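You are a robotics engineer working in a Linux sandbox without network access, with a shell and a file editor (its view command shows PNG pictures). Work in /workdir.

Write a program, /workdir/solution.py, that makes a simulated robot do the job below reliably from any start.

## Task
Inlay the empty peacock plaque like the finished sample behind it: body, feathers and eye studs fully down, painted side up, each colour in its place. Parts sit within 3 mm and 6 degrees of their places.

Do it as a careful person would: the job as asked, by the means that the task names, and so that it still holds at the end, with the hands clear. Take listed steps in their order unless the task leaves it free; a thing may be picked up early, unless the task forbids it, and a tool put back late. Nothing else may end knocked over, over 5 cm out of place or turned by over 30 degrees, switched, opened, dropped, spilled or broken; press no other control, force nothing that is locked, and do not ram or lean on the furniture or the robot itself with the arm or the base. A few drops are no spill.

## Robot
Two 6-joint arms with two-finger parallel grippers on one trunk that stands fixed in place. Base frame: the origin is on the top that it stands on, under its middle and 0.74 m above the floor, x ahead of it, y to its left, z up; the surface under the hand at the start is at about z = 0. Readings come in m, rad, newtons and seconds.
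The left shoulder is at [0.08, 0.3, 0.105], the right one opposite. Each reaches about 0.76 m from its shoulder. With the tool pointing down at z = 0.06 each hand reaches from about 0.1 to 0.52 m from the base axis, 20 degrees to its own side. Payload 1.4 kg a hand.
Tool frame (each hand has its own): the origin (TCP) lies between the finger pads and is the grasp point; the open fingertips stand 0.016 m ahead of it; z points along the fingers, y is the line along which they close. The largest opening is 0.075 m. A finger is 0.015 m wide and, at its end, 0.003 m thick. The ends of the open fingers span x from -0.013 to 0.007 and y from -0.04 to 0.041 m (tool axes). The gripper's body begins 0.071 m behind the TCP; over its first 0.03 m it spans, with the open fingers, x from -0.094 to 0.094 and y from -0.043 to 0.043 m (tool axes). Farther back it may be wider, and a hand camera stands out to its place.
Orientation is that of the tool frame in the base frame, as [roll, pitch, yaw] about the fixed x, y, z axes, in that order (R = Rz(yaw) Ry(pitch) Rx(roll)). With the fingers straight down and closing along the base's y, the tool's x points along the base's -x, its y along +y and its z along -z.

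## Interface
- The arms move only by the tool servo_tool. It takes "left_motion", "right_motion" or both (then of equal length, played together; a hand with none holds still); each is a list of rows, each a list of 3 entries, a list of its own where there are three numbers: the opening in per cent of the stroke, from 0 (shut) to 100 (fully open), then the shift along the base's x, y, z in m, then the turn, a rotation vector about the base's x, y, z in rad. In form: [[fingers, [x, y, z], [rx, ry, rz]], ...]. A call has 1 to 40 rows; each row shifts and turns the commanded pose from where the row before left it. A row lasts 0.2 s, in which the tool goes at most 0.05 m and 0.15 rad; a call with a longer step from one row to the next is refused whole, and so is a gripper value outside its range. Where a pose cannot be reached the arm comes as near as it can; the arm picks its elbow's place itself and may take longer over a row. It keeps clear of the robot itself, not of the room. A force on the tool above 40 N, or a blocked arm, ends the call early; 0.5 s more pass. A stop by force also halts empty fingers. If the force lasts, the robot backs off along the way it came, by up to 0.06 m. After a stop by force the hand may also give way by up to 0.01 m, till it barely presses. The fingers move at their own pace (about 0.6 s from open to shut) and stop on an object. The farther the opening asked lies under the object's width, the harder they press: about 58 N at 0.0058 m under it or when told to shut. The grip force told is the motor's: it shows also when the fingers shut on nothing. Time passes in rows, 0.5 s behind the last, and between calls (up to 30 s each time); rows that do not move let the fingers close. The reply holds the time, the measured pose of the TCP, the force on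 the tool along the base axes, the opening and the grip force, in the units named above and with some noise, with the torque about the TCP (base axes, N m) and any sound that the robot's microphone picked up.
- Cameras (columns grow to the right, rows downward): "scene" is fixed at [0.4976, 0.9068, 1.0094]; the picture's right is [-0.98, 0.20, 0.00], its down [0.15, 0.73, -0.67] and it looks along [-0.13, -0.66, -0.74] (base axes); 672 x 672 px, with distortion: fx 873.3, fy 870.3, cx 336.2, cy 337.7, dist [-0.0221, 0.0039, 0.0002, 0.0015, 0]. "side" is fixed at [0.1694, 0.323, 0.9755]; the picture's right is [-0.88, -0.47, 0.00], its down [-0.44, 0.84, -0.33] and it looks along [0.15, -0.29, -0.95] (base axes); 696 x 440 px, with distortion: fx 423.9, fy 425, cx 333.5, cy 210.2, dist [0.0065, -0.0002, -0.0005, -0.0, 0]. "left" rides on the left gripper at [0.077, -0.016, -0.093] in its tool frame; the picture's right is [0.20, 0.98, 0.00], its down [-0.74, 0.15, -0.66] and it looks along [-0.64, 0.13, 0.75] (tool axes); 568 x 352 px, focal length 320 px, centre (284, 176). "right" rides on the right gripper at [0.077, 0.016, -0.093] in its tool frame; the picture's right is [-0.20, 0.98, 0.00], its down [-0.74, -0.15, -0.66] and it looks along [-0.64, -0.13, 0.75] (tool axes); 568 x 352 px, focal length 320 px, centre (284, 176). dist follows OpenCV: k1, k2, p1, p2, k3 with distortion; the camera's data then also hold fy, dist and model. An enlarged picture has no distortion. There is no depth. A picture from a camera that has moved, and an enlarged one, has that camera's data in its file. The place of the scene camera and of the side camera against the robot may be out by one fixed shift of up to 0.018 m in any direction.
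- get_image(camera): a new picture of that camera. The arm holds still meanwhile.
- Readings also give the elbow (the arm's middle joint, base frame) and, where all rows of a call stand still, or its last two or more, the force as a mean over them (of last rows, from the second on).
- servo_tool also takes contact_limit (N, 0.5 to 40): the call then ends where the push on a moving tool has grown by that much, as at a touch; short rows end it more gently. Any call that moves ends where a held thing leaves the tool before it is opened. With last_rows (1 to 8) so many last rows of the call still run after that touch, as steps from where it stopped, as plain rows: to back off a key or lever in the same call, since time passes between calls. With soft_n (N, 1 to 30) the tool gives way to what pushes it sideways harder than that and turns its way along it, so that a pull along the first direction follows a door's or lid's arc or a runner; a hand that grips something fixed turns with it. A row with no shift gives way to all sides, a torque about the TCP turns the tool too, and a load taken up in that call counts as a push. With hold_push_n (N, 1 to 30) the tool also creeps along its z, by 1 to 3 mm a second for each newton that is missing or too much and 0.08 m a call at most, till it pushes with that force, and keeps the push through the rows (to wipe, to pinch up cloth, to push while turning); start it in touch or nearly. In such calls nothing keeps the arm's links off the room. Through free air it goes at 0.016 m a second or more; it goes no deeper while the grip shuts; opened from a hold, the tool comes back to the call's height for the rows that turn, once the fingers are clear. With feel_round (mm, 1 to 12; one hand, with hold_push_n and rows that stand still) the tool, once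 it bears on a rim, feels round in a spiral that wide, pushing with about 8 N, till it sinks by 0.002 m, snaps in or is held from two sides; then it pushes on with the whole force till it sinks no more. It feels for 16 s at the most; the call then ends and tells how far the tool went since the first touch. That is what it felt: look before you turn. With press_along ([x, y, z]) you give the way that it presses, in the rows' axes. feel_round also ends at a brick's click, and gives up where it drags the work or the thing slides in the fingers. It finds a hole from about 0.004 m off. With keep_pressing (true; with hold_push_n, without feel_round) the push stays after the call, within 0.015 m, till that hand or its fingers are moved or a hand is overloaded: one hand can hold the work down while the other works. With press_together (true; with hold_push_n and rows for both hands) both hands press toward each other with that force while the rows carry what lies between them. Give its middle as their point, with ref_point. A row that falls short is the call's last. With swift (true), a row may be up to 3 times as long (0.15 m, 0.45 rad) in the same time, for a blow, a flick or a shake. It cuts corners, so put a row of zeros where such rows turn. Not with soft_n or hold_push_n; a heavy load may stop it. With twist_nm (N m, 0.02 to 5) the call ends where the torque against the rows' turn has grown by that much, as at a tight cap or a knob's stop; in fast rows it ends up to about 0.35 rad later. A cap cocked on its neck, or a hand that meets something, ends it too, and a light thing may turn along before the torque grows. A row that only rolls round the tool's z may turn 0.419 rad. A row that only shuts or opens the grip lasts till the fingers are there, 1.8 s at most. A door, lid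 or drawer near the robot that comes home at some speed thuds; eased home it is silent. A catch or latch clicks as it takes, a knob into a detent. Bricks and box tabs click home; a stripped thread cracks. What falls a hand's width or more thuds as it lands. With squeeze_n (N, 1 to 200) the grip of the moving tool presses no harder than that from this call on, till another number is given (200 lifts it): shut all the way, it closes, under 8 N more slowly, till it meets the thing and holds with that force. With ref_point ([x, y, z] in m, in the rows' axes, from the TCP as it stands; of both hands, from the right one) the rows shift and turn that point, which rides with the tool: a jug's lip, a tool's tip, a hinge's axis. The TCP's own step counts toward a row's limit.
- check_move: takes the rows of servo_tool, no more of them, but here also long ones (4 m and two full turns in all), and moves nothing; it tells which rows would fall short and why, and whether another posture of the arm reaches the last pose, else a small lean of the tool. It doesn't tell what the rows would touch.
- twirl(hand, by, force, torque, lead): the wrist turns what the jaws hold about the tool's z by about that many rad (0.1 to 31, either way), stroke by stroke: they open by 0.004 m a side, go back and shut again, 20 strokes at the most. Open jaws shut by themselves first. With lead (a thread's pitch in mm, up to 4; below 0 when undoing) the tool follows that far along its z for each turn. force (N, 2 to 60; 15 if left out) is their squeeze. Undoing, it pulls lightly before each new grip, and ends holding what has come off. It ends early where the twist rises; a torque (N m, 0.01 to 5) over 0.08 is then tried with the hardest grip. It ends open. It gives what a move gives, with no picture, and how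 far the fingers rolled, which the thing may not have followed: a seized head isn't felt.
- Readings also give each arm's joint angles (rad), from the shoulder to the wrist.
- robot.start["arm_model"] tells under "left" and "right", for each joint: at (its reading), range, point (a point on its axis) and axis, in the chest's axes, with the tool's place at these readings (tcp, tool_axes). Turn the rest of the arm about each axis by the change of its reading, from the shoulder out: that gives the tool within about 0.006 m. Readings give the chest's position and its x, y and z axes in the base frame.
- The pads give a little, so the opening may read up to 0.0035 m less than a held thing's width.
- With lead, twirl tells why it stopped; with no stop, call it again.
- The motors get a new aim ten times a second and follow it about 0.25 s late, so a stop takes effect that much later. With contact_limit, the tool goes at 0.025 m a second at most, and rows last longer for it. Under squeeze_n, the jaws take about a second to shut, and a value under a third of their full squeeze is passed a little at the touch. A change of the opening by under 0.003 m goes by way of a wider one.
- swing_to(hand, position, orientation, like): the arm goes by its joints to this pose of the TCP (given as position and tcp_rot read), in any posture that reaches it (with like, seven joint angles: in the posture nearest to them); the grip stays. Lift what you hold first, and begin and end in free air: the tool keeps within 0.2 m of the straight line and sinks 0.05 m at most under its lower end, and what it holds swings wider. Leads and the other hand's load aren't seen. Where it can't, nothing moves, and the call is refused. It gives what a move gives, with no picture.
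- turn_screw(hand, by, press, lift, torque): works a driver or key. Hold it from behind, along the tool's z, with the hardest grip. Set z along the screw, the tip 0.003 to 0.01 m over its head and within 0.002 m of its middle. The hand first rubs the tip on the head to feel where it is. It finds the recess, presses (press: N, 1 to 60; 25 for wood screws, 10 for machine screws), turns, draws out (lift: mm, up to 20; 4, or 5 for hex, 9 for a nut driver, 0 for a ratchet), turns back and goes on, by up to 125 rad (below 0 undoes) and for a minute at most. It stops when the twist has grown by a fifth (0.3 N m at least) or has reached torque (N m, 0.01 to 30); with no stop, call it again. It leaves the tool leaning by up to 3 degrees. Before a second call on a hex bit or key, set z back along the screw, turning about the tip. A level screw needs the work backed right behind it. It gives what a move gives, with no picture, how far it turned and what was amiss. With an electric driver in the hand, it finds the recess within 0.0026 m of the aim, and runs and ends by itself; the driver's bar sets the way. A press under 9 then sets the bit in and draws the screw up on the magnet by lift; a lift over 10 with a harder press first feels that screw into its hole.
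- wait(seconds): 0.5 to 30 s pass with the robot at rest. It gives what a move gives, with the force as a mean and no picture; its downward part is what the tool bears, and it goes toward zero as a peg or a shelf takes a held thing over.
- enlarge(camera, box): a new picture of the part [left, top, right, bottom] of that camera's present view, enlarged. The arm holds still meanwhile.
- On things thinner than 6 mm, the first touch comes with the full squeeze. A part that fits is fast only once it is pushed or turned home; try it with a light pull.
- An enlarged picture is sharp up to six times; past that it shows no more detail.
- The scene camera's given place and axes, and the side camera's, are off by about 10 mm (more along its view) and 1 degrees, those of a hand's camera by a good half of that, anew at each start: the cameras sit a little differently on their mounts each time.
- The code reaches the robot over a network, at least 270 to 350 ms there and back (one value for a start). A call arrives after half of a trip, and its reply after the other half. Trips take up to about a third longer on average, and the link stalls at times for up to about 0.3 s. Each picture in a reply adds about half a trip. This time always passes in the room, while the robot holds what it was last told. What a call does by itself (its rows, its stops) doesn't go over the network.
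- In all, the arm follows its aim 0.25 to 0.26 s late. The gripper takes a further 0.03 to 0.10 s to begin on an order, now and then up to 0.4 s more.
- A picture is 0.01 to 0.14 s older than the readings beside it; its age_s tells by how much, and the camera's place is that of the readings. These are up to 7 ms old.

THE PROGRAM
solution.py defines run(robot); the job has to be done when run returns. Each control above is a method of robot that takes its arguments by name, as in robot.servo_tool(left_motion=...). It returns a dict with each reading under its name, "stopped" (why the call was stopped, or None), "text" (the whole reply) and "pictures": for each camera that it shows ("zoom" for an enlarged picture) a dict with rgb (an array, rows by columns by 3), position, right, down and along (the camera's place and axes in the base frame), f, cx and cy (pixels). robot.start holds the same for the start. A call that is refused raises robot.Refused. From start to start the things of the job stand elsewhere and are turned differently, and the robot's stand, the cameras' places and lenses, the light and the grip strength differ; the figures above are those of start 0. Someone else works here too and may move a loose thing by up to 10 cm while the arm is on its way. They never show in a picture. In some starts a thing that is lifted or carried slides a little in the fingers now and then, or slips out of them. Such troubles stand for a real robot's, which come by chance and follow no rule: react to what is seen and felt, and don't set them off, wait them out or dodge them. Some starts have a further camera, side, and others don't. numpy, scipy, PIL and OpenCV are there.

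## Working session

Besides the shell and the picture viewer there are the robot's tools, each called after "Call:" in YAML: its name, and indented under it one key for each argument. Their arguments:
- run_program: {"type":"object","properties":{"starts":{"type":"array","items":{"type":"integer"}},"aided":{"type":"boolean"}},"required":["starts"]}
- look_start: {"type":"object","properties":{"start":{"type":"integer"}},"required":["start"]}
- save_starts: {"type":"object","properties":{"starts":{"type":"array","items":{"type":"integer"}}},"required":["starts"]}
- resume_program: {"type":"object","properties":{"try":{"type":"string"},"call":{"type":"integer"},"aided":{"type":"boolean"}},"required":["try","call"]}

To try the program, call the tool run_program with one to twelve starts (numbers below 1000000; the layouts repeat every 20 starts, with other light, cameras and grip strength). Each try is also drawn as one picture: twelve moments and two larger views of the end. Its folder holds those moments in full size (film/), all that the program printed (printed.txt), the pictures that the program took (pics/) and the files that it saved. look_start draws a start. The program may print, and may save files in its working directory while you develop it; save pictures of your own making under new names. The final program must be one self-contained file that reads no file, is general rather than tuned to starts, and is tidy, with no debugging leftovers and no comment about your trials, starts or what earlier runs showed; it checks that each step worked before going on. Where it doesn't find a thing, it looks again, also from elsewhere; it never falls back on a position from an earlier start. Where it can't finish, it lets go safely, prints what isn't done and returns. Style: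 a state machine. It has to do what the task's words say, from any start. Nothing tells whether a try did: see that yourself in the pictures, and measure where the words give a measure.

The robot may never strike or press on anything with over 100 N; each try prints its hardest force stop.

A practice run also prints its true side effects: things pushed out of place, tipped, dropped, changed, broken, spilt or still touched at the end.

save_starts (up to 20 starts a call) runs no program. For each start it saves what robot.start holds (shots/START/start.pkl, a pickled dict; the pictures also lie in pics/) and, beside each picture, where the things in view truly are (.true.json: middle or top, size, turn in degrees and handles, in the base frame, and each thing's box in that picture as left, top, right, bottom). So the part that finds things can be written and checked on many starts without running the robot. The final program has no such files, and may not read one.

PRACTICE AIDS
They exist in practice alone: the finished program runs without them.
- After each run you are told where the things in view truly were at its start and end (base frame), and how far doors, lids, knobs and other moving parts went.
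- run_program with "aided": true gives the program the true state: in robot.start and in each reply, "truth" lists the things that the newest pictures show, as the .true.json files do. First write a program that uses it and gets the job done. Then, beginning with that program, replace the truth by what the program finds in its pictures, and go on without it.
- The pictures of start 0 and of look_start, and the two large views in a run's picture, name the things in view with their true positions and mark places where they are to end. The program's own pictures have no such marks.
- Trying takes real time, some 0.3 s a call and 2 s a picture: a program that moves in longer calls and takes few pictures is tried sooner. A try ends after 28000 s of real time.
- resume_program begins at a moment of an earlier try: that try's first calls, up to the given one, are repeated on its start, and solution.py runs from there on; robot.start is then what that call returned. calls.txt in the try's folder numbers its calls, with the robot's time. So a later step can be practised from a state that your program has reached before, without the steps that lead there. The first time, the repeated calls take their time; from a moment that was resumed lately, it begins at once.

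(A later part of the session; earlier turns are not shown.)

```bash
cd /workdir && sed -n 1100,1680p solution.py
```

```text
        self.white, self.calibrated = np.ones(3), False
        self.parked = PARKED * [side, 1, 1, 1, 1, 1]
        self.opening = STROKE
        self.lead = np.zeros(6)     # of the command over the tool, since the tool last stood free
        self.refused = []
        self.partner = None
        self.note(robot.start)

    def note(self, reply):
        self.told = shift(*reply[f"{self.name}_position"])
        self.told[:3, :3] = Rotation.from_euler("xyz", reply[f"{self.name}_tcp_rot"]).as_matrix()
        self.gap = reply[f"{self.name}_finger_gap"]

    @property
    def posture(self):
        return self.joints(self.told) + self.offsets

    @property
    def pose(self):
        return self.tool(self.posture)

    def balls(self):
        links = self.links(self.posture)
        return np.vstack([link_balls(links), placed(links[-1], hand_balls(self, self.gap))[::2]])

    def rows(self, path, reach, twist):
        """Rows that lead from the present pose along a path of postures, no longer than given."""
        poses = np.concatenate([self.told[None], self.tool(path - self.offsets)])
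        steps = vector_of(inv(poses[:-1]) @ poses[1:])
        lengths = np.maximum(norm(steps[:, :3], axis=1) / reach, norm(steps[:, 3:], axis=1) / twist)
        marks = np.concatenate([[0], np.cumsum(lengths + 1e-9)])
        stops = np.interp(np.linspace(0, marks[-1], math.ceil(marks[-1]) + 1), marks, np.arange(len(marks)))
        index = np.minimum(np.int32(stops), len(steps) - 1)
        stops = poses[index] @ pose_of(steps[index] * (stops - index)[:, None])
        return self.detour(np.cumsum(change(stops[:-1], stops[1:]), 0))

    def detour(self, offsets):
        """Rows through the given shifts and turns from the commanded pose, in base axes."""
        steps = np.diff(offsets, axis=0, prepend=np.zeros((1, 6)))
        return [[100 * self.opening / STROKE, step[:3].tolist(), step[3:].tolist()] for step in steps]

    def still(self, count):
        return self.detour(np.zeros((count, 6)))

    def lift(self, height, pace=3 * MM):
        """Rows that raise the command, or lower it."""
        return self.detour(np.linspace(0, [0, 0, height, 0, 0, 0], 1 + math.ceil(abs(height) / pace))[1:])

    def bearing(self, pose, overtravel):
        """Rows that bring the tool to the pose and have it press straight down there, by so much overtravel."""
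        offset = change(self.pose, pose) + overtravel * self.give(self.posture) - self.lead
        return self.detour(np.linspace(0, offset, 2 + int(norm(offset[:3]) / (3 * MM)))[1:])

    def servo(self, rows, **options):
        for first in range(0, len(rows), 40):
            batch, before = rows[first:first + 40], self.told
            try:
                reply = self.robot.servo_tool(**{f"{self.name}_motion": batch}, **options)
            except self.robot.Refused as refusal:
                raise Setback(f"the {self.name} arm refused a move: {refusal}") from refusal
            self.note(reply)
            self.lead += np.sum([move + spin for _, move, spin in batch], 0) - change(before, self.told)
            if reply["stopped"]:
                raise Setback(f"the {self.name} arm was stopped: {reply['stopped']}")
            if any("out of reach" in key for key in reply):
                raise Unreachable(f"the {self.name} arm fell short of a pose")

    def follow(self, path, pace=0.04, then=None):
        """Follow a path of postures at the given length of row, and then play further rows."""
        if not np.isfinite(path).all():
            raise Unreachable("a pose is out of reach")
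        self.servo(self.rows(path, pace, min(0.135, 4 * pace)) + (then or self.still(1)))

    def line_to(self, pose):
        return self.joints(between(self.pose, pose, np.linspace(0, 1, 9)[1:]))

    def move_to(self, pose, tolerance=6 * MM, pace=0.02):
        """Go straight to a pose through free air, and make up for what the soft joints fall short."""
        for share in (1, 0.8, 0.6, 0.6):
            goal = between(self.pose, pose, share)
            self.follow(self.line_to(goal), pace, self.detour(SHAKE) if tolerance < 3 * MM else None)
            error = change(pose, self.pose)
            if max(norm(error[:2]), 0.4 * abs(error[2]), 0.06 * norm(error[3:])) < tolerance:
                break
        self.lead = np.zeros(6)

    def can_follow(self, path):
        """Ask the robot whether the path keeps clear of its own body."""
        for reach in (0.08, 0.2, 0.5):
            rows = self.rows(path, reach, 3 * reach)
            if len(rows) <= 40:
                break
        return "fall short" not in self.robot.check_move(**{f"{self.name}_motion": rows})["text"]

    def set_opening(self, opening):
        self.opening = min(opening, STROKE)
        self.servo(self.still(3), squeeze_n=SQUEEZE)

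    def look(self, points=None):
        """Take a picture; given points, enlarge the part of it around them."""
        if points is None:
            picture = self.robot.get_image(camera=self.name)["pictures"][self.name]
        else:
            local = apply(inv(self.pose @ self.mount), points)
            pixels = local[:, :2] / np.maximum(local[:, 2:], 0.02) * FOCAL + PICTURE / 2
            half = PICTURE / 2 * np.clip((np.ptp(pixels, axis=0) / PICTURE).max(), 0.25, 0.95)
            middle = np.clip((pixels.min(0) + pixels.max(0)) / 2, half, PICTURE - half)
            box = [round(value) for value in (*(middle - half), *(middle + half))]
            picture = self.robot.enlarge(camera=self.name, box=box)["pictures"]["zoom"]
        view = View(self, picture, self.gap)
        if not self.calibrated:     # a first white balance; the dark fingers overstate the cast a little
            self.white = (GREY / np.median(view.tints(cv2.erode(view.finger_mask(), np.ones((41, 41)))), 0)) ** 0.8
        view.robot = np.vstack([self.partner.balls(), link_balls(self.links(self.posture))[:6]])
        return view


# ------------------------------------------------------------------------------- planning

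TRAVEL_MARGIN = 14 * MM
LOOK_HEIGHT = 0.055        # of the hand over its grip, when it looks at a part
CLEAR_HEIGHT = 0.02        # of the hand over its grip, at which the fingertips clear the part
SLANTS = {BODY: np.array([0, 35, -35]) * DEG, FEATHER: np.array([0, 17, -17]) * DEG, STUD: [0.0]}
GRIP_WIDTH = {BODY: 46 * MM, FEATHER: 42 * MM, STUD: 20 * MM}
TIP_HEIGHT = {BODY: 11 * MM, FEATHER: 11 * MM, STUD: 20 * MM}     # of the fingertips over a part's base
PICK_SPARE, RELEASE_SPARE = 7 * MM, 3 * MM                          # between an open finger and the part
TILTS = np.array([-50, -42, -35, -28, -22, -16, -8, 0, 10, 20]) * DEG
SPINS = turn("z", np.arange(0, 360, 15) * DEG)


def joint_path(*postures):
    """Postures at short, even steps along straight lines in joint space."""
    legs = [np.linspace(a, b, 2 + int(np.abs(b - a).max() / 0.04))[1:] for a, b in zip(postures, postures[1:])]
    return np.concatenate([postures[:1]] + legs)


def is_clear(room, arm, path, margin, **options):
    """Whether a path keeps the margin; near its ends it need only be as clear as they are."""
    if (arm.slack(path) < min(0.01, arm.slack(path[0]))).any():
        return False
    gaps = room.clearance(arm, path, max(arm.gap, arm.opening), **options)
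    tcp = arm.tool(path)[:, :3, 3]
    needed = [gaps[end] - 2 * MM + 0.25 * norm(tcp - tcp[end], axis=1) for end in (0, -1)]
    return bool((gaps >= np.minimum(margin, np.minimum(*needed))).all())


def route(room, arm, start, goal, **options):
    """A clear path between two postures, by way of raised ones if need be."""
    if not np.isfinite([start, goal]).all():
        raise Unreachable("a pose is out of reach")
    margin = TRAVEL_MARGIN if arm.calibrated else 2 * TRAVEL_MARGIN
    random = np.random.default_rng(0)
    paths = [joint_path(start, goal)]
    for lift in np.arange(1, 60) * 0.012:
        raised = np.array([0, -0.6, -0.6, 0, 0, 0]) * lift
        stray = random.normal(0, 0.4 * lift, (2, 6))
        vias = np.array([start, goal]) + raised + stray, (start + goal)[None] / 2 + raised + stray[:1]
        paths += [joint_path(start, *np.clip(via, JOINT_LOW + 0.12, JOINT_HIGH - 0.12), goal) for via in vias]
    for path in paths:
        if is_clear(room, arm, path, margin, **options):
            return path
    raise Unreachable(f"the {arm.name} arm finds no clear way")


def carry_route(room, arm, part, in_hand, goal):
    """A clear path between raised postures that takes a held part to the pose, as low and level as can be."""
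    load = apply(in_hand, part.shape.corners[::2])
    options = dict(but=[part], load=load)
    tools = arm.pose, goal @ inv(in_hand)
    for height in (0.046, 0.054, 0.066, 0.08, 0.1):
        ends = np.array([within_reach(arm, shift(0, 0, max(0, height - apply(tool, load)[:, 2].min())) @ tool)
                         for tool in tools])
        postures = arm.joints(ends)
        if (arm.slack(postures) < 0.01).any():
            continue
        free = joint_path(*postures)
        loose = arm.tool(free) @ in_hand
        steady = np.linspace(loose[0], loose[-1], len(loose))
        level = upright(loose, steady[:, 2, :3]) @ loose
        level[:, :2, 3], level[:, 2, 3] = loose[:, :2, 3], steady[:, 2, 3]
        for path in (arm.joints(level @ inv(in_hand)), free):
            if (arm.slack(path) > 0.01).all() and room.clearance(arm, path, arm.gap, **options).min() > 11 * MM:
                return path
    return route(room, arm, *[arm.joints(within_reach(arm, shift(0, 0, 0.04) @ tool)) for tool in tools], **options)


def upright(pose, up=(0.0, 0.0, 1.0)):
    """The least rotation after which the pose's own direction `up` points upward."""
    now = unit((pose[..., :3, :3] @ np.asarray(up)[..., None])[..., 0])
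    axis = np.cross(now, [0, 0, 1.0])
    vector = unit(axis) * np.arctan2(norm(axis, axis=-1), now[..., 2])[..., None]
    return pose_of(np.concatenate([0 * vector, vector], -1))


class Viewpoints:
    """A stock of postures from which an arm's camera can look at the table."""

    def __init__(self, arm):
        low, high = [-1.5, -0.9, -0.85, -1.3, -0.8, -1.9], [1.5, 0.9, 0.7, -0.15, 0.8, 1.9]
        postures = np.random.default_rng(1).uniform(low, high, (25000, 6))
        tools = arm.tool(postures)
        keep = (np.abs(tools[:, 2, 3] - 0.22) < 0.13) & (tools[:, 2, 2] < -0.45) & (tools[:, 0, 3] > 0.08)
        self.arm, self.postures = arm, postures[keep]
        self.cameras = tools[keep] @ arm.told_mount
        self.free = np.zeros(PICTURE[::-1], np.float32)
        self.free[14:-14, 14:-14] = 1
        for rings in finger_rings(STROKE):
            local = apply(inv(arm.told_mount), rings[1:].reshape(-1, 3))
            hull = cv2.convexHull(np.int32(local[:, :2] / local[:, 2:] * FOCAL + PICTURE / 2))
            cv2.fillConvexPoly(self.free, hull, 0)
            cv2.polylines(self.free, [hull], True, 0, 30)

    def coverage(self, points, farthest=0.45, normal=(0, 0, 1.0)):
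        """For each posture, which of the points it shows from near enough and not too flat."""
        local = apply(inv(self.cameras), points)
        pixels = local[..., :2] / np.maximum(local[..., 2:], 0.01) * FOCAL + PICTURE / 2
        distance = norm(local, axis=-1)
        height = (self.cameras[:, :3, 3] @ normal)[:, None] - points @ normal
        return (sample(self.free, pixels) > 0.5) & (distance < farthest) & (height > 0.55 * distance)

    def visit(self, room, merits, tried):
        """Go to the best clear posture unlike those tried; returns whether there was one."""
        arm = self.arm
        merits = merits / max(merits.max(), 1e-9) * (1 - 0.04 * np.abs(self.postures - arm.posture).max(1))
        for posture in tried:
            merits = merits * ramp(np.abs(self.postures - posture).max(1), 0.15, 0.5)
        best = np.argsort(-merits)[:400]
        best = best[merits[best] > 0.01]
        margin = 1.4 * TRAVEL_MARGIN if arm.calibrated else 2.2 * TRAVEL_MARGIN
        clear = best[room.clearance(arm, self.postures[best], STROKE) > margin] if len(best) else best
        for posture in self.postures[clear[:6]]:
            tried.append(posture)
            try:
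                travel(room, arm, posture, STROKE)
                return True
            except Setback:
                continue
        return False


def travel(room, arm, goal, opening):
    """Move an empty hand to a posture; the fingers open on the way, or where room is short, on arrival."""
    cramped = room.clearance(arm, arm.posture[None], opening)[0] < TRAVEL_MARGIN
    arm.opening = min(arm.gap, opening) if cramped else opening
    path = route(room, arm, arm.posture, goal)
    if tight(arm, path) and not arm.can_follow(path):
        raise Unreachable(f"the {arm.name} arm would meet the robot's body")
    arm.follow(path[1:], 0.045)
    if abs(arm.gap - opening) > 2 * MM:
        arm.set_opening(opening)


def tight(arm, path):
    """Whether the hand comes so near the robot's body that the robot should be asked first."""
    return bool(((self_gap(arm, path, arm.opening) < 0.03) | (path[:, 2] > 0.62)).any())


def fingertips_at(hands, x, height):
    """Hand orientations made into poses with the fingers' lowest few millimetres over x, at that height."""
    zs = np.linspace(FINGER[-1, 0], FINGER[-2, 0], 12)
    edges = np.array([[np.interp(z, FINGER[:, 0], FINGER[:, side]), 0, z] for z in zs for side in (1, 2)])
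    heights = apply(hands, edges)[..., 2]
    low = heights < heights.min(1, keepdims=True) + 7 * MM
    middles = apply(hands, ((edges * low[..., None]).sum(1) / low.sum(1)[:, None])[:, None])[:, 0]
    return shift(x - middles[:, 0], -middles[:, 1], height - heights.min(1)) @ hands


def grips(shape):
    """Tool poses in a part's frame, their tilts about the closing line, and their slants in plan."""
    slants, flips, tilts = grid(SLANTS[shape], [0.0] if shape is STUD else [0.0, math.pi], TILTS)
    hands = turn("z", slants + flips) @ turn("y", math.pi + tilts)
    return fingertips_at(hands, -2 * MM * (shape is FEATHER), TIP_HEIGHT[shape]), tilts, slants


def within_reach(arm, pose):
    """The pose, with the fingers swung away from the arm's foot or toward it as far as it takes to be reached."""
    x, y = unit(pose[:2, 3] - arm.foot[:2])
    poses = pose_of(np.outer(sorted(np.arange(-30, 31) * DEG, key=abs), [0, 0, 0, y, -x, 0])) @ pose
    poses[:, :3, 3] = pose[:3, 3]
    return poses[(arm.slack(arm.joints(poses)) > 0.04).argmax()]


def off_foot(room, pose):
    """The level way from the nearer of the arms' feet to the pose."""
    return min((pose[:2, 3] - arm.foot[:2] for arm in room.arms), key=norm)


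def looking_posture(room, arm, tool, opening):
    """A posture just behind the tool pose, and as much farther from a foot as the robot's body asks."""
    aside = np.outer(np.arange(6) * 0.01, unit(off_foot(room, tool)))
    postures = np.array([arm.joints(within_reach(arm, shift(*xy) @ tool @ shift(0, 0, -LOOK_HEIGHT))) for xy in aside])
    return postures[np.nan_to_num(np.minimum(self_gap(arm, postures, opening), 0.022), nan=-1).argmax()]


def tool_costs(room, arm, tools, opening, but):
    """What it costs to bring the hand down to each of the poses; infinite where it cannot be done."""
    postures = arm.joints(shift(0, 0, 4 * MM) @ tools)
    slack = np.minimum(arm.slack(postures), arm.slack(arm.joints(shift(0, 0, CLEAR_HEIGHT) @ tools)))
    usable = slack > 0.05
    for refused in arm.refused:
        usable &= np.abs(np.nan_to_num(postures) - refused).max(-1) > 0.12
    costs = np.full(usable.shape, np.inf)
    if usable.any():
        postures = postures[usable]
        gaps = room.clearance(arm, postures, opening, but, with_partner=False)
        body_gaps = room.gap(placed(arm.tool(postures), hand_balls(arm, 0)[-15:]), but).min(-1)
        costs[usable] = np.where(gaps > 3.5 * MM, 0, np.inf) + (
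            2 * ramp(gaps, 6 * MM, 3.5 * MM) + 2 * ramp(body_gaps, 18 * MM, 4 * MM)
            + ramp(slack[usable], 0.2, 0.05) + ramp(postures[:, 2], 0.55, 0.9) + 2 * ramp(postures[:, 2], -0.6, -1.05)
            + 2 * ramp(self_gap(arm, postures, opening), 14 * MM, 0) + 0.05 * np.abs(postures[:, 5]))
    return costs


def grip_costs(room, arm, part, poses, spare):
    """The cost of each grip on a part at each of the poses, with so much room beside each finger.

    A stud can be gripped from any side: the best side counts, and is returned too.
    """
    sides = SPINS if part.shape is STUD else SPINS[:1]
    tools = (poses[:, None] @ sides)[:, :, None] @ grips(part.shape)[0]
    costs = tool_costs(room, arm, tools, GRIP_WIDTH[part.shape] + 2 * spare, [part])
    return costs.min(1), sides[costs.argmin(1)]


def staging_poses(room, part, headings):
    """Free places on the table where a part can be put down to be gripped anew, each at the headings."""
    x, y = grid(np.arange(0.12, 0.5, 0.015), np.arange(-0.4, 0.41, 0.015))
    spots = np.c_[x, y, np.full(len(x), 5 * MM), np.full(len(x), part.shape.radius - 0.015)]
    roomy = room.gap(spots, [part])
    feet = np.array([norm(spots[:, :2] - arm.foot[:2], axis=1) for arm in room.arms])
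    rank = np.abs(feet.min(0) - 0.32) + 0.5 * feet.max(0) - 3 * roomy
    chosen = []
    for index in np.argsort(rank):
        if roomy[index] > 0.02 and len(chosen) < 12 and all(norm(spots[index, :2] - c) > 0.055 for c in chosen):
            chosen.append(spots[index, :2])
    poses = [shift(*spot) @ spin @ shift(*-part.shape.centre[:2]) for spot in chosen for spin in headings]
    return np.array(poses).reshape(-1, 4, 4)


def grounded(shape, pose):
    """The pose's attitude, with the shape's middle over the origin and its lowest point at z = 0."""
    return shift(*-apply(pose, shape.centre)[:2], -apply(pose, shape.corners)[:, 2].min()) @ pose


@dataclass
class Transfer:
    """One carry: the arm, its grip in the part's frame, and the pose in which it leaves the part."""

    arm: Arm
    grip: np.ndarray
    goal: np.ndarray
    kind: str      # "seat", "stage", "tip" or "drag"
    cost: float


def plan_transfer(room, part, seat):
    """The first carry of the cheapest way to bring a part to the seat's pose, or without one to the table; or None."""
    hands, tilts, slants = grips(part.shape)
    awkward = (tilts / (30 * DEG)) ** 2 + 1.0 * (slants != 0)
    picks = [grip_costs(room, arm, part, part.pose[None], PICK_SPARE) for arm in room.arms]
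    pick = np.array([costs[0] for costs, _ in picks]) + awkward
    place, onward, stop = np.full(pick.shape, np.inf), np.zeros(pick.shape), np.full(pick.shape, -1)
    if seat is not None:
        places = [grip_costs(room, arm, part, seat[None], RELEASE_SPARE) for arm in room.arms]
        leaning_back = ramp(-tilts, 26 * DEG, 60 * DEG)
        onward = place = np.array([costs[0] for costs, _ in places]) + 3 * awkward + 50 * leaning_back
    headings = SPINS[:1] if part.shape is STUD else SPINS[::2]
    stages = staging_poses(room, part, headings) if 4 < (pick + place).min() and pick.min() < np.inf else []
    if seat is None and not len(stages):
        return None
    if len(stages):
        stops = [grip_costs(room, arm, part, stages, PICK_SPARE) for arm in room.arms]
        there = np.array([costs for costs, _ in stops])
        for _ in range(2):
            through = there + 3 + (there + awkward + onward[:, None]).min((0, 2))[:, None]
            onward, stop = np.minimum(place, through.min(1)), np.where(place <= through.min(1), -1, through.argmin(1))
    total = pick + onward
    side, grip = np.unravel_index(total.argmin(), total.shape)
    if not np.isfinite(total[side, grip]):
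        return None
    index = stop[side, grip]
    stance = picks[side][1][0, grip]
    goal = seat @ places[side][1][0, grip] if index < 0 else stages[index] @ stops[side][1][index, grip]
    return Transfer(room.arms[side], stance @ hands[grip], goal @ inv(stance), "seat" if index < 0 else "stage",
                    total[side, grip])


def cheapest(options):
    return min((option for option in options if np.isfinite(option.cost)), key=lambda o: o.cost, default=None)


def plan_landing(room, arm, part, in_hand, stages, kind, drawbacks=0):
    """The carry that leaves a part, held in this way, in the handiest of the poses."""
    costs = tool_costs(room, arm, stages @ inv(in_hand), GRIP_WIDTH[part.shape] + 2 * RELEASE_SPARE, [part])
    costs += 3 * norm(stages[:, :2, 3] - part.pose[:2, 3], axis=1) + drawbacks
    if not len(costs):
        return Transfer(arm, inv(in_hand), part.pose, kind, np.inf)
    return Transfer(arm, inv(in_hand), stages[costs.argmin()], kind, costs.min())


def plan_set_down(room, arm, part, in_hand):
    """A carry that leaves a held part on a free place of the table, level or else as it is held; or None."""
    spots = staging_poses(room, part, SPINS[::2])
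    as_held = shift(*part.shape.centre[:2]) @ grounded(part.shape, arm.pose @ in_hand)
    return (cheapest([plan_landing(room, arm, part, in_hand, spots, "stage")])
            or cheapest([plan_landing(room, arm, part, in_hand, spots @ as_held, "tip")]))


def plan_tip(room, part):
    """A carry that turns a fallen stud toward upright, far enough for it to tip the rest of the way; or None.

    Where the hand cannot lean toward the stud's top for that, it first lays the stud down facing the arm.
    """
    axis = part.pose[:3, 2]
    lying = abs(axis[2]) < 0.9
    frames = shift(*part.middle[:2]) @ (turn("z", [math.atan2(axis[1], axis[0])]) if lying else SPINS[::2])
    ways = [(swing, 180 * (tilt < 0), tilt) for swing in (80, 74, 68) for tilt in (22, 27, 32, -40, -46)]
    ways += [(0, flip, tilt) for flip in (0, 180) for tilt in (15, 0, -20, -35) if lying]
    spots = staging_poses(room, part, SPINS[::2])
    options = []
    for frame, (swing, flip, tilt), arm in product(frames, np.array(ways) * DEG, room.arms):
        hand = turn("z", [flip]) @ turn("y", math.pi + tilt)
        tool = frame @ fingertips_at(hand, 2 * MM * lying, part.middle[2] - 4.5 * MM)
        pick = tool_costs(room, arm, tool, GRIP_WIDTH[STUD] + 2 * PICK_SPARE, [part])[0]
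        if np.isfinite(pick):
            stages = spots @ grounded(STUD, turn("y", -min(swing, lean(part.pose))) @ inv(frame) @ part.pose)
            averted = 1 - (unit(arm.foot[:2] - stages[:, :2, 3]) * stages[:, :2, 2]).sum(1)
            in_hand = inv(tool[0]) @ part.pose
            option = plan_landing(room, arm, part, in_hand, stages, "tip", 0 if swing else 20 * averted)
            options.append(replace(option, cost=option.cost + pick + 10 * (90 * DEG - swing)))
    return cheapest(options)


def plan_drag(room, part):
    """A way to pull a feather that cannot be gripped to a better place by its hole, or None."""
    spins, rolls, tilts = grid(np.arange(0, 360, 15) * DEG, np.arange(-20, 21, 10) * DEG, np.arange(-45, 16, 10) * DEG)
    hooks = fingertips_at(turn("z", spins) @ turn("x", rolls) @ turn("y", math.pi + tilts), 0, FEATHER.height - 6 * MM)
    awkward = (tilts / (22 * DEG)) ** 2 + (rolls / (20 * DEG)) ** 2
    options = []
    for arm in room.arms:
        hooking = tool_costs(room, arm, part.pose @ hooks, 0, [part]) + awkward
        hooking += 2 * ramp(self_gap(arm, np.nan_to_num(arm.joints(part.pose @ hooks)), 0), 18 * MM, 6 * MM)
        best = np.argsort(hooking)[:30]
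        for pull in 0.06 * SPINS[:, :3, 0] if np.isfinite(hooking.min()) else []:
            sweep = shift(*np.outer(pull, [0.5, 1])) @ part.pose
            corners = placed(sweep, np.c_[FEATHER.corners, np.zeros(len(FEATHER.corners))])
            roomy = room.gap(corners + [0, 0, 4 * MM, 0], [part]).min()
            costs = hooking[best] + tool_costs(room, arm, sweep[:, None] @ hooks[best], 0, [part]).max(0)
            costs += 100 * abs(norm(off_foot(room, sweep[-1])) - 0.3) + 4 * ramp(roomy, 0.02, 0)
            options += [Transfer(arm, hooks[best[costs.argmin()]], sweep[-1], "drag", costs.min())] * bool(roomy > 0)
    return cheapest(options)


def plan_step(room, part, seat):
    """The next thing to do to bring a part to the seat's pose, or without one to the table; or None."""
    transfer = plan_transfer(room, part, seat)
    cramped = transfer is None or self_gap(transfer.arm, transfer.arm.joints(part.pose @ transfer.grip),
                                           GRIP_WIDTH[part.shape] + 2 * PICK_SPARE) < 12 * MM
    if cramped and part.shape is FEATHER and not part.askew:
        return plan_drag(room, part) or transfer
    if transfer is None and part.shape is STUD and lean(part.pose) > 45 * DEG:
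        return plan_tip(room, part)
    return transfer


# ------------------------------------------------------------------------------- the job

class State(Enum):
    FIND_PLAQUE = auto()
    CALIBRATE = auto()
    READ_SAMPLE = auto()
    SURVEY = auto()
    CHOOSE = auto()
    EXAMINE = auto()
    APPROACH = auto()
    DRAG = auto()
    UNHOOK = auto()
    GRIP = auto()
    CARRY = auto()
    SET_DOWN = auto()
    ALIGN = auto()
    INSERT = auto()
    RELEASE = auto()
    CHECK = auto()
    SEARCH = auto()
    RECOVER = auto()
    ABANDON = auto()
    INSPECT = auto()
    FINISH = auto()


@dataclass(eq=False)
class Seat:
    """A place in the plaque, the paint that belongs there, and for a stud the feather's seat."""

    name: str
    paint: str
    place: np.ndarray
    host: "Seat" = None
    part: Part = None

    @property
    def depth(self):
        return FEATHER.height if self.host else POCKET_DEPTH


LANDMARK_SPREAD = np.array([3 * MM, 3 * MM, 2 * MM, 0.6 * DEG, 0.6 * DEG, 1.5 * DEG])
HOVER = 6 * MM             # of a part over its seat's rim, when it is lined up
OVERTRAVEL = 5 * MM        # of the command beyond the place where a part bears: a few newtons
HOLE_FILL, HOLE_SPREAD = 7 * MM, 24 * MM     # openings that fit into a feather's hole, and that do not
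MOST_SETBACKS, MOST_CHOICES = 40, 100


def wiggle(rows, radius):
    """Offsets along a widening and closing spiral with a slight twist, which let a part slide off a rim."""
    steps = np.arange(1, rows + 1)
    cos, sin, twist = np.cos(0.7 * steps), np.sin(0.7 * steps), np.sin(1.1 * steps) / 0.14
    size = radius * np.interp(steps / rows, [0, 0.75, 1], [0.4, 1, 0])
    return size[:, None] * np.c_[cos, sin, np.zeros((rows, 3)), twist]


class Job:
    """The state machine. Each state is a method that returns the next state."""

    def __init__(self, robot):
        self.arms = [Arm(robot, "left", 1), Arm(robot, "right", -1)]
        self.arms[0].partner, self.arms[1].partner = self.arms[::-1]
        self.viewpoints = {arm: Viewpoints(arm) for arm in self.arms}
        self.visited = {arm: [] for arm in self.arms}
        self.room = Room(self.arms)
        self.plaque = shift(0.32, 0.08, PLAQUE_TOP)
        self.seats = []
        self.part = self.seat = self.transfer = None     # the step in hand
        self.in_hand = None                              # the held part's pose in the tool frame
        self.target = None                               # the seat's pose in the latest picture
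        self.setbacks = self.choices = self.surveys = self.inspections = 0
        self.mishaps = 0                                 # setbacks since the part was gripped
        self.hooked = False                              # the fingers are in a feather's hole
        self.plaque_in_doubt = False

    def run(self):
        state = State.FIND_PLAQUE
        while state:
            state = self.step(state)

    def step(self, state):
        try:
            return getattr(self, state.name.lower())()
        except (Setback, ValueError, IndexError, cv2.error) as setback:     # the latter from a fit that breaks down
            print(f"{state.name.lower()}: {setback}")
            self.setbacks += 1
            if isinstance(setback, Unreachable) and state in (State.APPROACH, State.DRAG, State.GRIP, State.CARRY):
                place = self.transfer.goal if state is State.CARRY else self.part.pose
                self.transfer.arm.refused.append(self.transfer.arm.joints(place @ self.transfer.grip))
            if state is State.FINISH:
                return None
            if self.seats and self.setbacks <= MOST_SETBACKS:
                return State.RECOVER
            if not self.seats and self.setbacks < 3:
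                return State.FIND_PLAQUE
            return State.FINISH if self.in_hand is None else State.ABANDON

    # Helpers shared by the states.

    def park(self, arm):
        if np.abs(arm.posture - arm.parked).max() > 0.15:
            travel(self.room, arm, arm.parked, arm.opening)

    def use(self, arm):
        self.park(arm.partner)
        self.arm = arm

    def look_from(self, arm, merits, tried):
        """A view from the best of the arm's viewpoints not yet tried, or None."""
        self.use(arm)
        return arm.look() if self.viewpoints[arm].visit(self.room, merits, tried) else None

    def looks_at(self, points, most, farthest):
        """New views from either arm that between them show the points, until all have been shown."""
        cover = {arm: self.viewpoints[arm].coverage(points, farthest) for arm in self.arms}
        unseen = np.ones(len(points), bool)
```

```bash
cd /workdir && sed -n 1680,2253p solution.py
```

```text
        unseen = np.ones(len(points), bool)
        for _ in range(most):
            merits = {arm: cover[arm][:, unseen].sum(1) * (1 if arm is self.arm else 0.6) for arm in cover}
            arm = max(merits, key=lambda arm: merits[arm].max(), default=None)
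            if arm is None or merits[arm].max() <= 0.015 * len(points):
                return
            view = self.look_from(arm, merits[arm], self.visited[arm])
            if view is None:
                del cover[arm]
                continue
            unseen &= ~(view.sees(points) & (norm(points - view.eye, axis=1) < farthest + 0.03))
            yield view

    def screens(self, but=()):
        """Everything known that can hide a part."""
        face = self.plaque @ shift(0, 0, -POCKET_DEPTH)
        return [self.room.jig[0], (PLAQUE_FACE, face)] + self.room.sample + self.room.things(but)

    def observe(self, view, strays=()):
        """Bring the loose parts and the table's map up to date; look on the jig too for the stray paints."""
        room = self.room
        for part in [part for part in room.parts if part.seat is None]:
            if is_gone(view, part, self.screens([part])):
                room.parts.remove(part)
        for paint in SHAPE_OF:
            for found in detect_parts(view, paint, self.screens()):
                self.enter(found)
        for paint in strays:
            known = [part.pose for part in room.parts if part.paint == paint]
            for found in detect_strays(view, paint, self.screens(), known, room.jig[0][1]):
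                self.enter(found)
        room.clutter.take(view, self.screens())

    def enter(self, found):
        """Add a sighted part to those known, or improve what is known of it."""
        twins = [part for part in self.room.parts
                 if (part.shape is found.shape or not (part.seat or part.askew or found.askew))
                 and norm(part.middle - found.middle) < (0.03 if part.paint == found.paint else 0.018)]
        if not twins:
            self.room.parts.append(found)
        elif not any(twin.seat for twin in twins):
            twin = self.part if self.part in twins else twins[0]
            self.room.parts = [part for part in self.room.parts if part is twin or part not in twins]
            alike = found.pose[:3, 2] @ twin.pose[:3, 2]
            if not found.oriented and abs(alike) > 0.7:
                found.pose, found.oriented = found.pose @ END_FOR_END if alike < 0 else found.pose, twin.oriented
            if not twin.askew and found.quality > 0.7 * twin.quality or found.oriented > twin.oriented:
                twin.paint, twin.pose = found.paint, found.pose
                twin.quality, twin.oriented = found.quality, found.oriented

    def missing(self):
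        """Paints of which fewer usable parts are known than the plaque needs."""
        known = Counter(part.paint for part in self.room.parts if not part.given_up)
        return Counter(seat.paint for seat in self.seats) - known

    def seat_pose(self, seat):
        return seat.host.part.pose if seat.host else self.plaque @ seat.place

    def vacate(self, seat):
        """Count the part in a seat as loose again, and with a feather its stud."""
        for other in self.seats:
            if other.part and seat in (other, other.host):
                other.part.askew, other.part.seat, other.part = True, None, None

    def sight_seat(self, view, seat, others):
        """The seat's pose as this view shows it: from the feather's edges, or those of the plaque and its inlay."""
        inlay = [(part.shape, part.paint, part.pose, self.screens([part, self.part]) + others)
                 for part in self.room.parts if part.seat and (seat.host is None or part is seat.host.part)]
        if seat.host:
            (shape, paint, pose, others), place = inlay.pop(), shift()
        else:
            shape, paint, pose, place = PLAQUE, "cream", self.plaque, seat.place
            others = self.room.things([self.part]) + others
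        for reach in (10, 24):
            fit = fit_pose([view], shape, paint, pose, LANDMARK_SPREAD * reach / 10, others, reach, inlay)
            if fit.good:
                return fit.pose @ place
        self.plaque_in_doubt = True
        raise Setback(f"the seat of {seat.name} is not recognised")

    def sight_loose(self, view):
        """Measure the part where it lies, about to be gripped; returns whether it is seen there."""
        part = self.part
        spread = resting_spread(part.shape, part.pose, 4 * MM, 5 * DEG, part.askew)
        fit = fit_pose([view], part.shape, part.paint, part.pose, spread, self.screens([part]), 10)
        if fit.good:
            part.pose = with_eye_on_top(view, part.paint, fit.pose)[0]
        return fit.good

    def sight_held(self, view):
        """Measure how the part sits in the fingers, where it may have slid; returns its pose."""
        part = self.part
        pose = fit_in_hand(view, part, self.in_hand)
        if pose is None:
            raise Setback("the part in the hand is not recognised")
        part.pose = with_eye_on_top(view, part.paint, pose)[0]
        self.in_hand = inv(view.tool) @ part.pose
        return part.pose

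    def closeup(self, pose):
        """A picture; for a stud at the pose, one enlarged on it and on the feather around it."""
        corners = np.array(grid([-0.028, 0.028], [-0.028, 0.028], [-8 * MM, STUD.height])).T
        return self.arm.look(apply(pose, corners) if self.part.shape is STUD else None)

    def rise(self, height):
        """Lift the hand by that much: straight up as far as the arm and the robot's body allow."""
        arm = self.arm
        line = arm.joints(shift(0, 0, np.linspace(0, height, 12)) @ arm.pose)
        straight = np.logical_and.accumulate(arm.slack(line) > min(0.02, arm.slack(line[0]) - 0.005))
        goal = within_reach(arm, shift(0, 0, height) @ arm.pose)
        try:
            if straight.sum() > 1:
                arm.move_to(arm.tool(line[straight][-1]), pace=0.012)
            if not straight.all():
                arm.move_to(goal)
        except Unreachable:
            arm.move_to(within_reach(arm, shift(*height * unit(off_foot(self.room, goal))) @ goal), pace=0.03)

    def holding(self):
        return self.in_hand is not None and self.arm.gap > GRIP_WIDTH[self.part.shape] / 3

    # Getting to know the table.

    def find_plaque(self):
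        ahead = np.array(grid(np.arange(0.22, 0.47, 0.04), np.arange(-0.12, 0.3, 0.04), [PLAQUE_TOP])).T
        for arm in self.arms:
            self.park(arm)
        for arm in self.arms:
            merits, tried = self.viewpoints[arm].coverage(ahead, 0.5).sum(1), []
            for _ in range(4):
                view = self.look_from(arm, merits, tried)
                fit = view and find_plaque(view, self.plaque, 0.16)
                if fit and is_plaque(fit):
                    self.plaque = shift(*fit.pose[:2, 3], PLAQUE_TOP) @ turn("z", heading(fit.pose))
                    self.room.set_plaque(self.plaque)
                    return State.CALIBRATE
        raise Setback("the empty plaque is not found")

    def calibrate(self):
        sightings = []
        for arm in (self.arm, self.arm.partner):
            sightings += self.sight_plaque(arm)
        plaque, misses = calibrate(self.arms, sightings, {}, self.plaque)
        sightings = [sighting for sighting, miss in zip(sightings, misses) if miss < 12]
        views = {arm: [view for view, _ in sightings if view.arm is arm] for arm in self.arms}
        if min(map(len, views.values())) < 4:
            raise Setback("the views of the plaque disagree")
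        fingers = {arm: fit_fingers(views[arm]) for arm in self.arms}
        self.plaque, _ = calibrate(self.arms, sightings, {a: fit for a, fit in fingers.items() if fit.good}, plaque)
        self.room.set_plaque(self.plaque)
        for arm in self.arms:
            tints = np.vstack([view.tints(view.paint("cream")) for view in views[arm]] + [CREAM / arm.white])
            arm.white, arm.calibrated = CREAM / np.median(tints, 0), True
        return State.READ_SAMPLE

    def sight_plaque(self, arm):
        """Fits of the plaque from postures that differ as much as they can."""
        stock = self.viewpoints[arm]
        shown = stock.coverage(apply(self.plaque, PLAQUE.points[::20]), 0.42).mean(1)
        merits, sightings, tried = ramp(shown, 0.3 * shown.max(), 0.7 * shown.max()), [], []
        while len(sightings) < 6 and len(tried) < 14:
            novelty = np.min([norm((stock.postures - other) * [1.5, 1.5, 1.5, 1.5, 1.5, 1], axis=1)
                              for other in tried or [arm.parked]], 0)
            view = self.look_from(arm, merits * novelty, tried)
            if view is None:
                break
            fit = find_plaque(view, self.plaque, 0.05)
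            if is_plaque(fit):
                sightings.append((view, view.relative(fit)))
        return sightings

    def read_sample(self):
        pose = self.plaque @ shift(0.28, 0.04) @ SAMPLE_STANCE
        votes = np.zeros((2, len(FEATHER_SEATS), 3))
        unread = np.ones(len(FEATHER_SEATS), bool)
        tried = {arm: [] for arm in self.arms}
        for arm in [self.arm] * 3 + [self.arm.partner] * 4 + [self.arm] * 3:
            eyes = (pose @ FEATHER_SEATS @ shift(0, 0, STUD.height))[unread, :3, 3]
            points = np.vstack([apply(pose, PLAQUE_LOOPS[0]), np.repeat(eyes, 3, 0)])
            view = self.look_from(arm, self.viewpoints[arm].coverage(points, 0.5, pose[:3, 2]).sum(1), tried[arm])
            fit = view and find_sample(view, self.plaque)
            if not fit or not fit.good or fit.count < 150:
                continue
            pose = fit.pose
            self.room.set_sample(pose)
            votes += read_sample(view, pose)
            ranked = np.sort(votes)
            unread = (ranked[..., 2] < 0.5 + 3 * ranked[..., 1]).any(0)
            if not unread.any():
                break
        else:
            raise Setback("the sample's colours cannot be read")
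        feathers = [Seat(f"feather {i + 1}", FEATHER_PAINTS[choice], FEATHER_SEATS[i])
                    for i, choice in enumerate(votes[0].argmax(1))]
        studs = [Seat(f"stud {i + 1}", STUD_PAINTS[choice], FEATHER_SEATS[i], feathers[i])
                 for i, choice in enumerate(votes[1].argmax(1))]
        self.seats = [Seat("the body", "blue", BODY_SEAT)] + feathers + studs
        return State.SURVEY

    def survey(self):
        wider = 0.04 * min(self.surveys, 2)
        ahead, across = np.arange(0.11 - wider, 0.65, 0.03), np.arange(-0.42 - wider, 0.5 + wider, 0.03)
        points = np.array(grid(ahead, across, [0.01])).T
        fixed = self.room.jig + self.room.sample + self.room.robot
        points = points[np.all([shape.distance(apply(inv(pose), points)) > 5 * MM for shape, pose in fixed], 0)]
        self.surveys += 1
        for view in self.looks_at(points, 14, 0.42 - wider):
            self.observe(view, self.missing() if self.surveys > 2 else ())
            if self.surveys > 1 and not self.missing():
                break
        return State.SURVEY if self.missing() and self.surveys < 2 else State.CHOOSE

    # Bringing one part to its seat.

    def open_steps(self):
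        """What may be done next, best first: a seat, its pose and the parts for it, or parts to move to the table.

        Loose parts are cleared off the plaque first. Then come the body, the feathers and the studs,
        in the handiest order, and last the parts that may be in the way of those.
        """
        loose = [part for part in self.room.parts if part.seat is None]
        strays = sorted((part for part in loose if part.askew), key=lambda part: part.shape is not STUD)
        seats = [seat for seat in self.seats if seat.part is None and (seat.host is None or seat.host.part)]
        seats.sort(key=lambda seat: ((BODY, FEATHER, STUD).index(SHAPE_OF[seat.paint]), seat is not self.seat,
                                     -self.arm.side * seat.place[1, 3]))
        steps = [(None, None, [part]) for part in strays]
        for seat in seats:
            pose = self.seat_pose(seat)
            in_the_way = {part for part in strays if norm(part.middle - pose[:3, 3]) < 0.1}
            steps.append((seat, pose, [part for part in loose if part.paint == seat.paint and in_the_way <= {part}]))
        wanted = [part for _, _, parts in steps for part in parts if not part.given_up]
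        beside = [part for part in loose if part not in wanted and not part.staged
                  and any(norm(part.middle - other.middle) < other.shape.radius + 0.04 for other in wanted)]
        return [(seat, pose, [part for part in parts if not part.given_up])
                for seat, pose, parts in steps + [(None, None, beside)]]

    def choose(self):
        """Take the first open step for which there is a way."""
        self.choices += 1
        if self.choices > MOST_CHOICES:
            return State.FINISH
        steps = self.open_steps()
        for seat, pose, parts in steps:
            options = [(transfer.cost + part.setbacks, part, transfer) for part in parts
                       if (transfer := plan_step(self.room, part, pose))]
            if options:
                _, self.part, self.transfer = min(options, key=lambda option: option[0])
                self.seat = seat
                return State.EXAMINE if self.transfer.kind == "tip" and not self.part.oriented else State.APPROACH
        self.part = next((part for _, _, parts in steps for part in parts), None)
        if self.part:
            raise Setback(f"no way is found to take the {self.part.paint} part")
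        return State.SURVEY if self.missing() and self.surveys < 6 else State.INSPECT

    def examine(self):
        """Look at the ends of a fallen stud until the dot tells which is its top."""
        arm, part, tried = self.transfer.arm, self.part, []
        stock = self.viewpoints[arm]
        facing = sum(stock.coverage(part.middle[None], 0.35, sense * part.pose[:3, 2])[:, 0] for sense in (1, -1))
        merits = facing * stock.coverage(part.middle[None])[:, 0] / norm(stock.cameras[:, :3, 3] - part.middle, axis=1)
        while not part.oriented and len(tried) < 4 and (view := self.look_from(arm, merits, tried)):
            self.observe(view)
        part.oriented = True
        return State.CHOOSE

    def approach(self):
        """Look at the part from just behind the grip."""
        arm, part = self.transfer.arm, self.part
        self.use(arm)
        planned = part.pose
        opening = 0 if self.transfer.kind == "drag" else GRIP_WIDTH[part.shape] + 2 * PICK_SPARE
        travel(self.room, arm, looking_posture(self.room, arm, planned @ self.transfer.grip, opening), opening)
        view, part.quality = arm.look(), 0
        self.observe(view)
        if part not in self.room.parts or not self.sight_loose(view):
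            print(f"the {part.paint} part is not where it was")
            return State.SEARCH
        if part.shape is STUD:
            part.pose = part.pose @ turn("z", heading(inv(part.pose) @ planned))
        if norm(apply(part.pose, part.shape.corners) - apply(planned, part.shape.corners), axis=1).max() > 0.012:
            part.setbacks += 0.25
            return State.CHOOSE
        pose = part.pose @ self.transfer.grip
        path = np.vstack([arm.line_to(shift(0, 0, CLEAR_HEIGHT) @ pose), arm.joints(pose)])
        if (arm.slack(path) < 0).any() or tight(arm, path) and not arm.can_follow(path):
            arm.refused.append(arm.joints(planned @ self.transfer.grip))
            return State.CHOOSE
        return State.DRAG if self.transfer.kind == "drag" else State.GRIP

    def reach_down(self):
        arm, pose = self.arm, self.part.pose @ self.transfer.grip
        arm.move_to(shift(0, 0, CLEAR_HEIGHT) @ pose, 1.5 * MM)
        arm.follow(arm.line_to(pose), 6 * MM)
        if arm.pose[2, 3] - pose[2, 3] > 7.5 * MM:
            raise Unreachable("the hand met something")
        arm.servo(arm.detour(0.7 * SHAKE))

    def drag(self):
        """Put the fingertips into a feather's hole, and pull it to where it can be gripped."""
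        arm, part = self.arm, self.part
        pull = shift(*(self.transfer.goal - part.pose)[:2, 3])
        part.setbacks += 1
        self.reach_down()
        arm.set_opening(HOLE_FILL)
        self.hooked = True
        arm.follow(arm.line_to(pull @ arm.pose), 8 * MM)
        part.pose, part.quality = pull @ part.pose, 0
        return State.UNHOOK

    def unhook(self):
        """Draw the fingers out of the feather's hole; they open freely only once it is off them."""
        arm = self.arm
        down = arm.pose
        for _ in range(4):
            arm.servo(arm.bearing(down, -2 * MM))
            arm.set_opening(0)
            arm.follow(arm.line_to(down @ shift(0, 0, -CLEAR_HEIGHT)), 4 * MM, arm.detour(SHAKE))
            arm.set_opening(HOLE_SPREAD)
            if arm.gap > HOLE_SPREAD - 5 * MM:
                self.hooked, arm.opening = False, 0
                self.rise(LOOK_HEIGHT)
                return State.SEARCH
        raise Setback("the feather sticks on the fingers")

    def grip(self):
        """Bring the fingers round the part, correct their place by a close look, and close them."""
        arm, part = self.arm, self.part
        self.reach_down()
        planned, view = part.pose, self.closeup(part.pose)
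        if not self.sight_loose(view) and is_gone(view, part, self.screens([part]), 0.7):
            raise Setback("the part is not between the fingers")
        if part.pose[:3, 2] @ planned[:3, 2] < 0:
            raise Setback("the stud is the other way up")
        pose = part.pose @ self.transfer.grip
        for share in (1, 0.7, 0.7):
            if norm(arm.pose[:3, 3] - pose[:3, 3]) > 2 * MM:
                arm.follow(arm.line_to(between(arm.pose, pose, share)), 6 * MM, arm.detour(0.7 * SHAKE))
        arm.set_opening(0)
        if abs(arm.gap - GRIP_WIDTH[part.shape] + 2 * MM) > 6 * MM:
            raise Setback("the fingers did not close on the part")
        self.in_hand, self.mishaps = inv(arm.pose) @ part.pose, 0
        self.in_hand[1, 3] = inv(self.transfer.grip)[1, 3]
        arm.move_to(shift(0, 0, CLEAR_HEIGHT) @ arm.pose, pace=0.008)
        return State.CARRY

    def carry(self):
        arm, transfer = self.arm, self.transfer
        hover = shift(0, 0, HOVER + 3 * MM + (self.seat.depth if transfer.kind == "seat" else 0)) @ transfer.goal
        path = carry_route(self.room, arm, self.part, self.in_hand, hover)
        arm.move_to(arm.tool(path[0]))
        arm.follow(path[1:], 0.025)
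        arm.move_to(hover @ inv(self.in_hand), 2.5 * MM, 0.01)
        return State.ALIGN if transfer.kind == "seat" else State.SET_DOWN

    def set_down(self):
        arm, part, transfer = self.arm, self.part, self.transfer
        if transfer.kind == "stage" and not self.mishaps:
            self.sight_held(self.closeup(arm.pose @ self.in_hand))
        down = transfer.goal @ inv(self.in_hand)
        arm.move_to(shift(0, 0, HOVER) @ down, 2 * MM, 0.01)
        arm.servo(arm.bearing(down, OVERTRAVEL + 2 * MM) + arm.still(1))
        self.let_go()
        part.pose, part.askew, part.staged = transfer.goal, False, True
        if self.plaque_in_doubt:
            return State.INSPECT
        return State.CHOOSE if transfer.kind == "stage" else State.SEARCH

    def let_go(self):
        """Ease the pressure, open the fingers a little and lift them clear."""
        arm, part = self.arm, self.part
        part.pose, part.quality = arm.pose @ self.in_hand, 0
        arm.servo(arm.bearing(arm.pose, 1 * MM))
        arm.set_opening(arm.gap + 2 * (RELEASE_SPARE + 1 * MM))
        self.in_hand = None
        self.rise(LOOK_HEIGHT)

    def align(self):
        """Steer the part over its seat by what one picture shows of both."""
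        arm, part, seat = self.arm, self.part, self.seat
        for _ in range(4):
            view = self.closeup(arm.pose @ self.in_hand)
            held = self.sight_held(view)
            self.target = self.sight_seat(view, seat, [(part.shape, held)])
            if seat.host and (lean(self.target) > 3 * DEG or self.target[2, 3] > PLAQUE_TOP - 2.5 * MM):
                seat.host.part.pose = self.target
                self.vacate(seat.host)
                raise Setback(f"{seat.host.name} is not down in its seat")
            if part.shape is STUD:
                self.target = self.target @ turn("z", heading(inv(self.target) @ held))
            lined_up = part.shape.corners + [0, 0, seat.depth + HOVER]
            misses = apply(inv(self.target) @ held, part.shape.corners) - lined_up
            if norm(misses[:, :2], axis=1).max() < 0.8 * MM and np.abs(misses[:, 2]).max() < 2.5 * MM:
                break
            hover = shift(0, 0, seat.depth + HOVER) @ self.target @ inv(self.in_hand)
            if lean(held) > 60 * DEG or self.room.clearance(arm, arm.joints(hover)[None], arm.gap, [part])[0] < 1 * MM:
                raise Setback("the part is held too far askew")
            arm.move_to(hover, 0.7 * MM, 5 * MM)
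            if norm(misses, axis=1).max() < 4 * MM:
                break
        return State.INSERT

    def insert(self):
        """Lower the part into its seat, wiggle it off the rim if need be, and press it home."""
        arm, depth = self.arm, self.seat.depth
        home = self.target @ inv(self.in_hand)
        fingertips = apply(inv(self.in_hand), np.reshape(finger_rings(arm.gap), (-1, 3)))[:, 2].min()
        proud = max(0, depth - fingertips)     # where the fingertips bear first, the part drops this much on release
        arm.follow(arm.line_to(shift(0, 0, depth) @ home), 2 * MM)
        lowering = arm.lift(-7 * MM, 1.5 * MM) + arm.still(1)
        arm.follow(arm.line_to(shift(0, 0, depth + 1 * MM) @ home), 1.5 * MM, lowering)
        radii = [8 * MM, 6 * MM]
        for _ in range(4):
            height = arm.pose[2, 3] - home[2, 3]
            if height < depth - 3.5 * MM:
                arm.servo(arm.bearing(shift(0, 0, -height) @ arm.pose, OVERTRAVEL) + arm.detour(wiggle(14, 3.5 * MM)))
                if arm.pose[2, 3] - home[2, 3] < proud + 2.5 * MM + depth / 8:
                    return State.RELEASE
            elif radii:
                arm.servo(arm.bearing(shift(0, 0, height) @ home, OVERTRAVEL) + arm.detour(wiggle(34, radii.pop())))
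        arm.servo(arm.bearing(arm.pose, 0))
        arm.move_to(shift(0, 0, depth + HOVER) @ home, 2 * MM, 5 * MM)
        self.part.setbacks += 0.25
        self.mishaps += 0.25
        if self.mishaps >= 1:
            raise Setback(f"the part does not go into the seat of {self.seat.name}")
        return State.ALIGN

    def release(self):
        self.let_go()
        return State.CHECK

    def check(self):
        """Make sure that the part lies fully down in its seat; else it counts as loose again."""
        part, seat = self.part, self.seat
        view = self.closeup(self.seat_pose(seat))
        target = self.sight_seat(view, seat, [(part.shape, part.pose)])
        if part.shape is STUD:
            target = target @ turn("z", heading(inv(target) @ part.pose))
        found = fit_in_seat(view, part, target, seat.depth, self.screens([part]))
        if found is None:
            print(f"the {part.paint} part is not seen in the seat of {seat.name}")
            return State.SEARCH
        fit, down = found
        part.pose, eye = with_eye_on_top(view, part.paint, fit.pose)
        if down and eye is not False:
            error = inv(target) @ fit.pose
            part.pose = self.seat_pose(seat) @ shift(*error[:2, 3]) @ turn("z", heading(error))
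            part.seat, seat.part = seat, part
        else:
            print(f"the {part.paint} part is not down in the seat of {seat.name}")
            part.askew = True
            part.setbacks += 1
        return State.CHOOSE

    # When something goes wrong.

    def search(self):
        """Look around the place where the part was last known to be."""
        part = self.part
        if part in self.room.parts:
            self.room.parts.remove(part)
        points = at_height(np.vstack([circle(radius, 12) for radius in (0.02, 0.06, 0.1, 0.13)]), 0.01)
        for view in self.looks_at(points + [*part.middle[:2], 0], 5, 0.38):
            self.observe(view, [part.paint])
            if part.paint not in self.missing():
                for found in self.room.parts:
                    if found.paint == part.paint and norm(found.middle - part.middle) < 0.02:
                        found.setbacks = part.setbacks + 0.5
                return State.CHOOSE
        return State.SURVEY

    def recover(self):
        """After a setback: put a held part on the table, or free the hand and look for the part."""
        arm, part = self.arm, self.part
        if part is not None:
            part.setbacks += 1
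        arm.servo(arm.still(6))
        if self.hooked:
            return State.UNHOOK
        if self.holding():
            self.mishaps += 1
            if self.mishaps > 3:
                return State.ABANDON
            self.transfer = plan_set_down(self.room, arm, part, self.in_hand)
            self.rise(CLEAR_HEIGHT)
            return State.CARRY if self.transfer else State.ABANDON
        if self.in_hand is not None:
            part.pose, self.in_hand = arm.pose @ self.in_hand, None
        if arm.opening < arm.gap - 2 * MM:
            arm.set_opening(arm.gap + 8 * MM)
        if arm.pose[2, 3] < 0.1:
            self.rise(LOOK_HEIGHT)
        if self.plaque_in_doubt:
            return State.INSPECT
        return State.CHOOSE if part is None or part.seat else State.SEARCH

    def abandon(self):
        """Lower a part that cannot be taken anywhere until it bears on something, and let it go."""
        arm = self.arm
        try:
            for _ in range(25):
                height = arm.pose[2, 3]
                arm.servo(arm.lift(-OVERTRAVEL))
                if height - arm.pose[2, 3] < 1 * MM:
                    break
        except Setback as setback:
            print(setback)
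        self.part.pose, self.in_hand = arm.pose @ self.in_hand, None
        arm.set_opening(arm.gap + 8 * MM)
        self.rise(LOOK_HEIGHT)
        return State.SEARCH if self.setbacks <= MOST_SETBACKS else State.FINISH

    # The end.

    def inspect(self):
        """Look the whole plaque over; go on if it has moved or a part has left its seat."""
        self.inspections += 1
        self.part = None
        filled = [seat for seat in self.seats if seat.part]
        doubted, self.plaque_in_doubt = self.plaque_in_doubt, False
        confirmed = set()
        for _ in range(4):
            points = [self.plaque @ seat.place for seat in self.seats if seat not in confirmed]
            points = np.vstack([apply(pose, at_height(circle(0.04, 6), 0.02)) for pose in points])
            for view in self.looks_at(points, 2, 0.3):
                if self.resight_plaque(view):
                    confirmed |= {seat for seat in filled if self.shows_seated(view, seat)}
            if confirmed.issuperset(filled):
                break
        faulty = [seat for seat in filled if seat not in confirmed]
        for seat in faulty:
            print(f"the {seat.paint} part is no longer seen in the seat of {seat.name}")
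            self.vacate(seat)
        return State.CHOOSE if (doubted or faulty) and self.inspections < 5 else State.FINISH

    def resight_plaque(self, view):
        """Find the plaque in a view, and follow it with its inlay if it has moved; returns whether it is seen."""
        inlay = [part for part in self.room.parts if part.seat]
        fit = fit_pose([view], PLAQUE, "cream", self.plaque, LANDMARK_SPREAD, self.room.things(), 14)
        if not fit.good:
            pose = find_plaque(view, self.plaque, 0.12).pose
            moved = [(part.shape, pose @ inv(self.plaque) @ part.pose) for part in inlay]
            fit = fit_pose([view], PLAQUE, "cream", pose, LANDMARK_SPREAD, moved, 10)
        if not fit.good or fit.count < 100:
            return False
        if norm(apply(fit.pose, PLAQUE_LOOPS[0]) - apply(self.plaque, PLAQUE_LOOPS[0]), axis=1).max() > 8 * MM:
            move = shift(*fit.pose[:2, 3], PLAQUE_TOP) @ turn("z", heading(fit.pose)) @ inv(self.plaque)
            for part in inlay:
                part.pose = move @ part.pose
            self.plaque = move @ self.plaque
            self.room.set_plaque(self.plaque)
        view.place(self.plaque @ inv(fit.pose) @ view.pose)
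        return True

    def shows_seated(self, view, seat):
        part = seat.part
        if not view.sees(part.middle[None])[0]:
            return False
        found = fit_in_seat(view, part, part.pose, seat.depth, self.screens([part]))
        return found is not None and found[1]

    def finish(self):
        for seat in self.seats:
            if seat.part is None:
                print(f"not done: the {seat.paint} part for {seat.name}")
        if not self.seats:
            print("not done: nothing is inlaid")
        for arm in self.arms:
            self.park(arm)
        return None


def run(robot):
    Job(robot).run()
```

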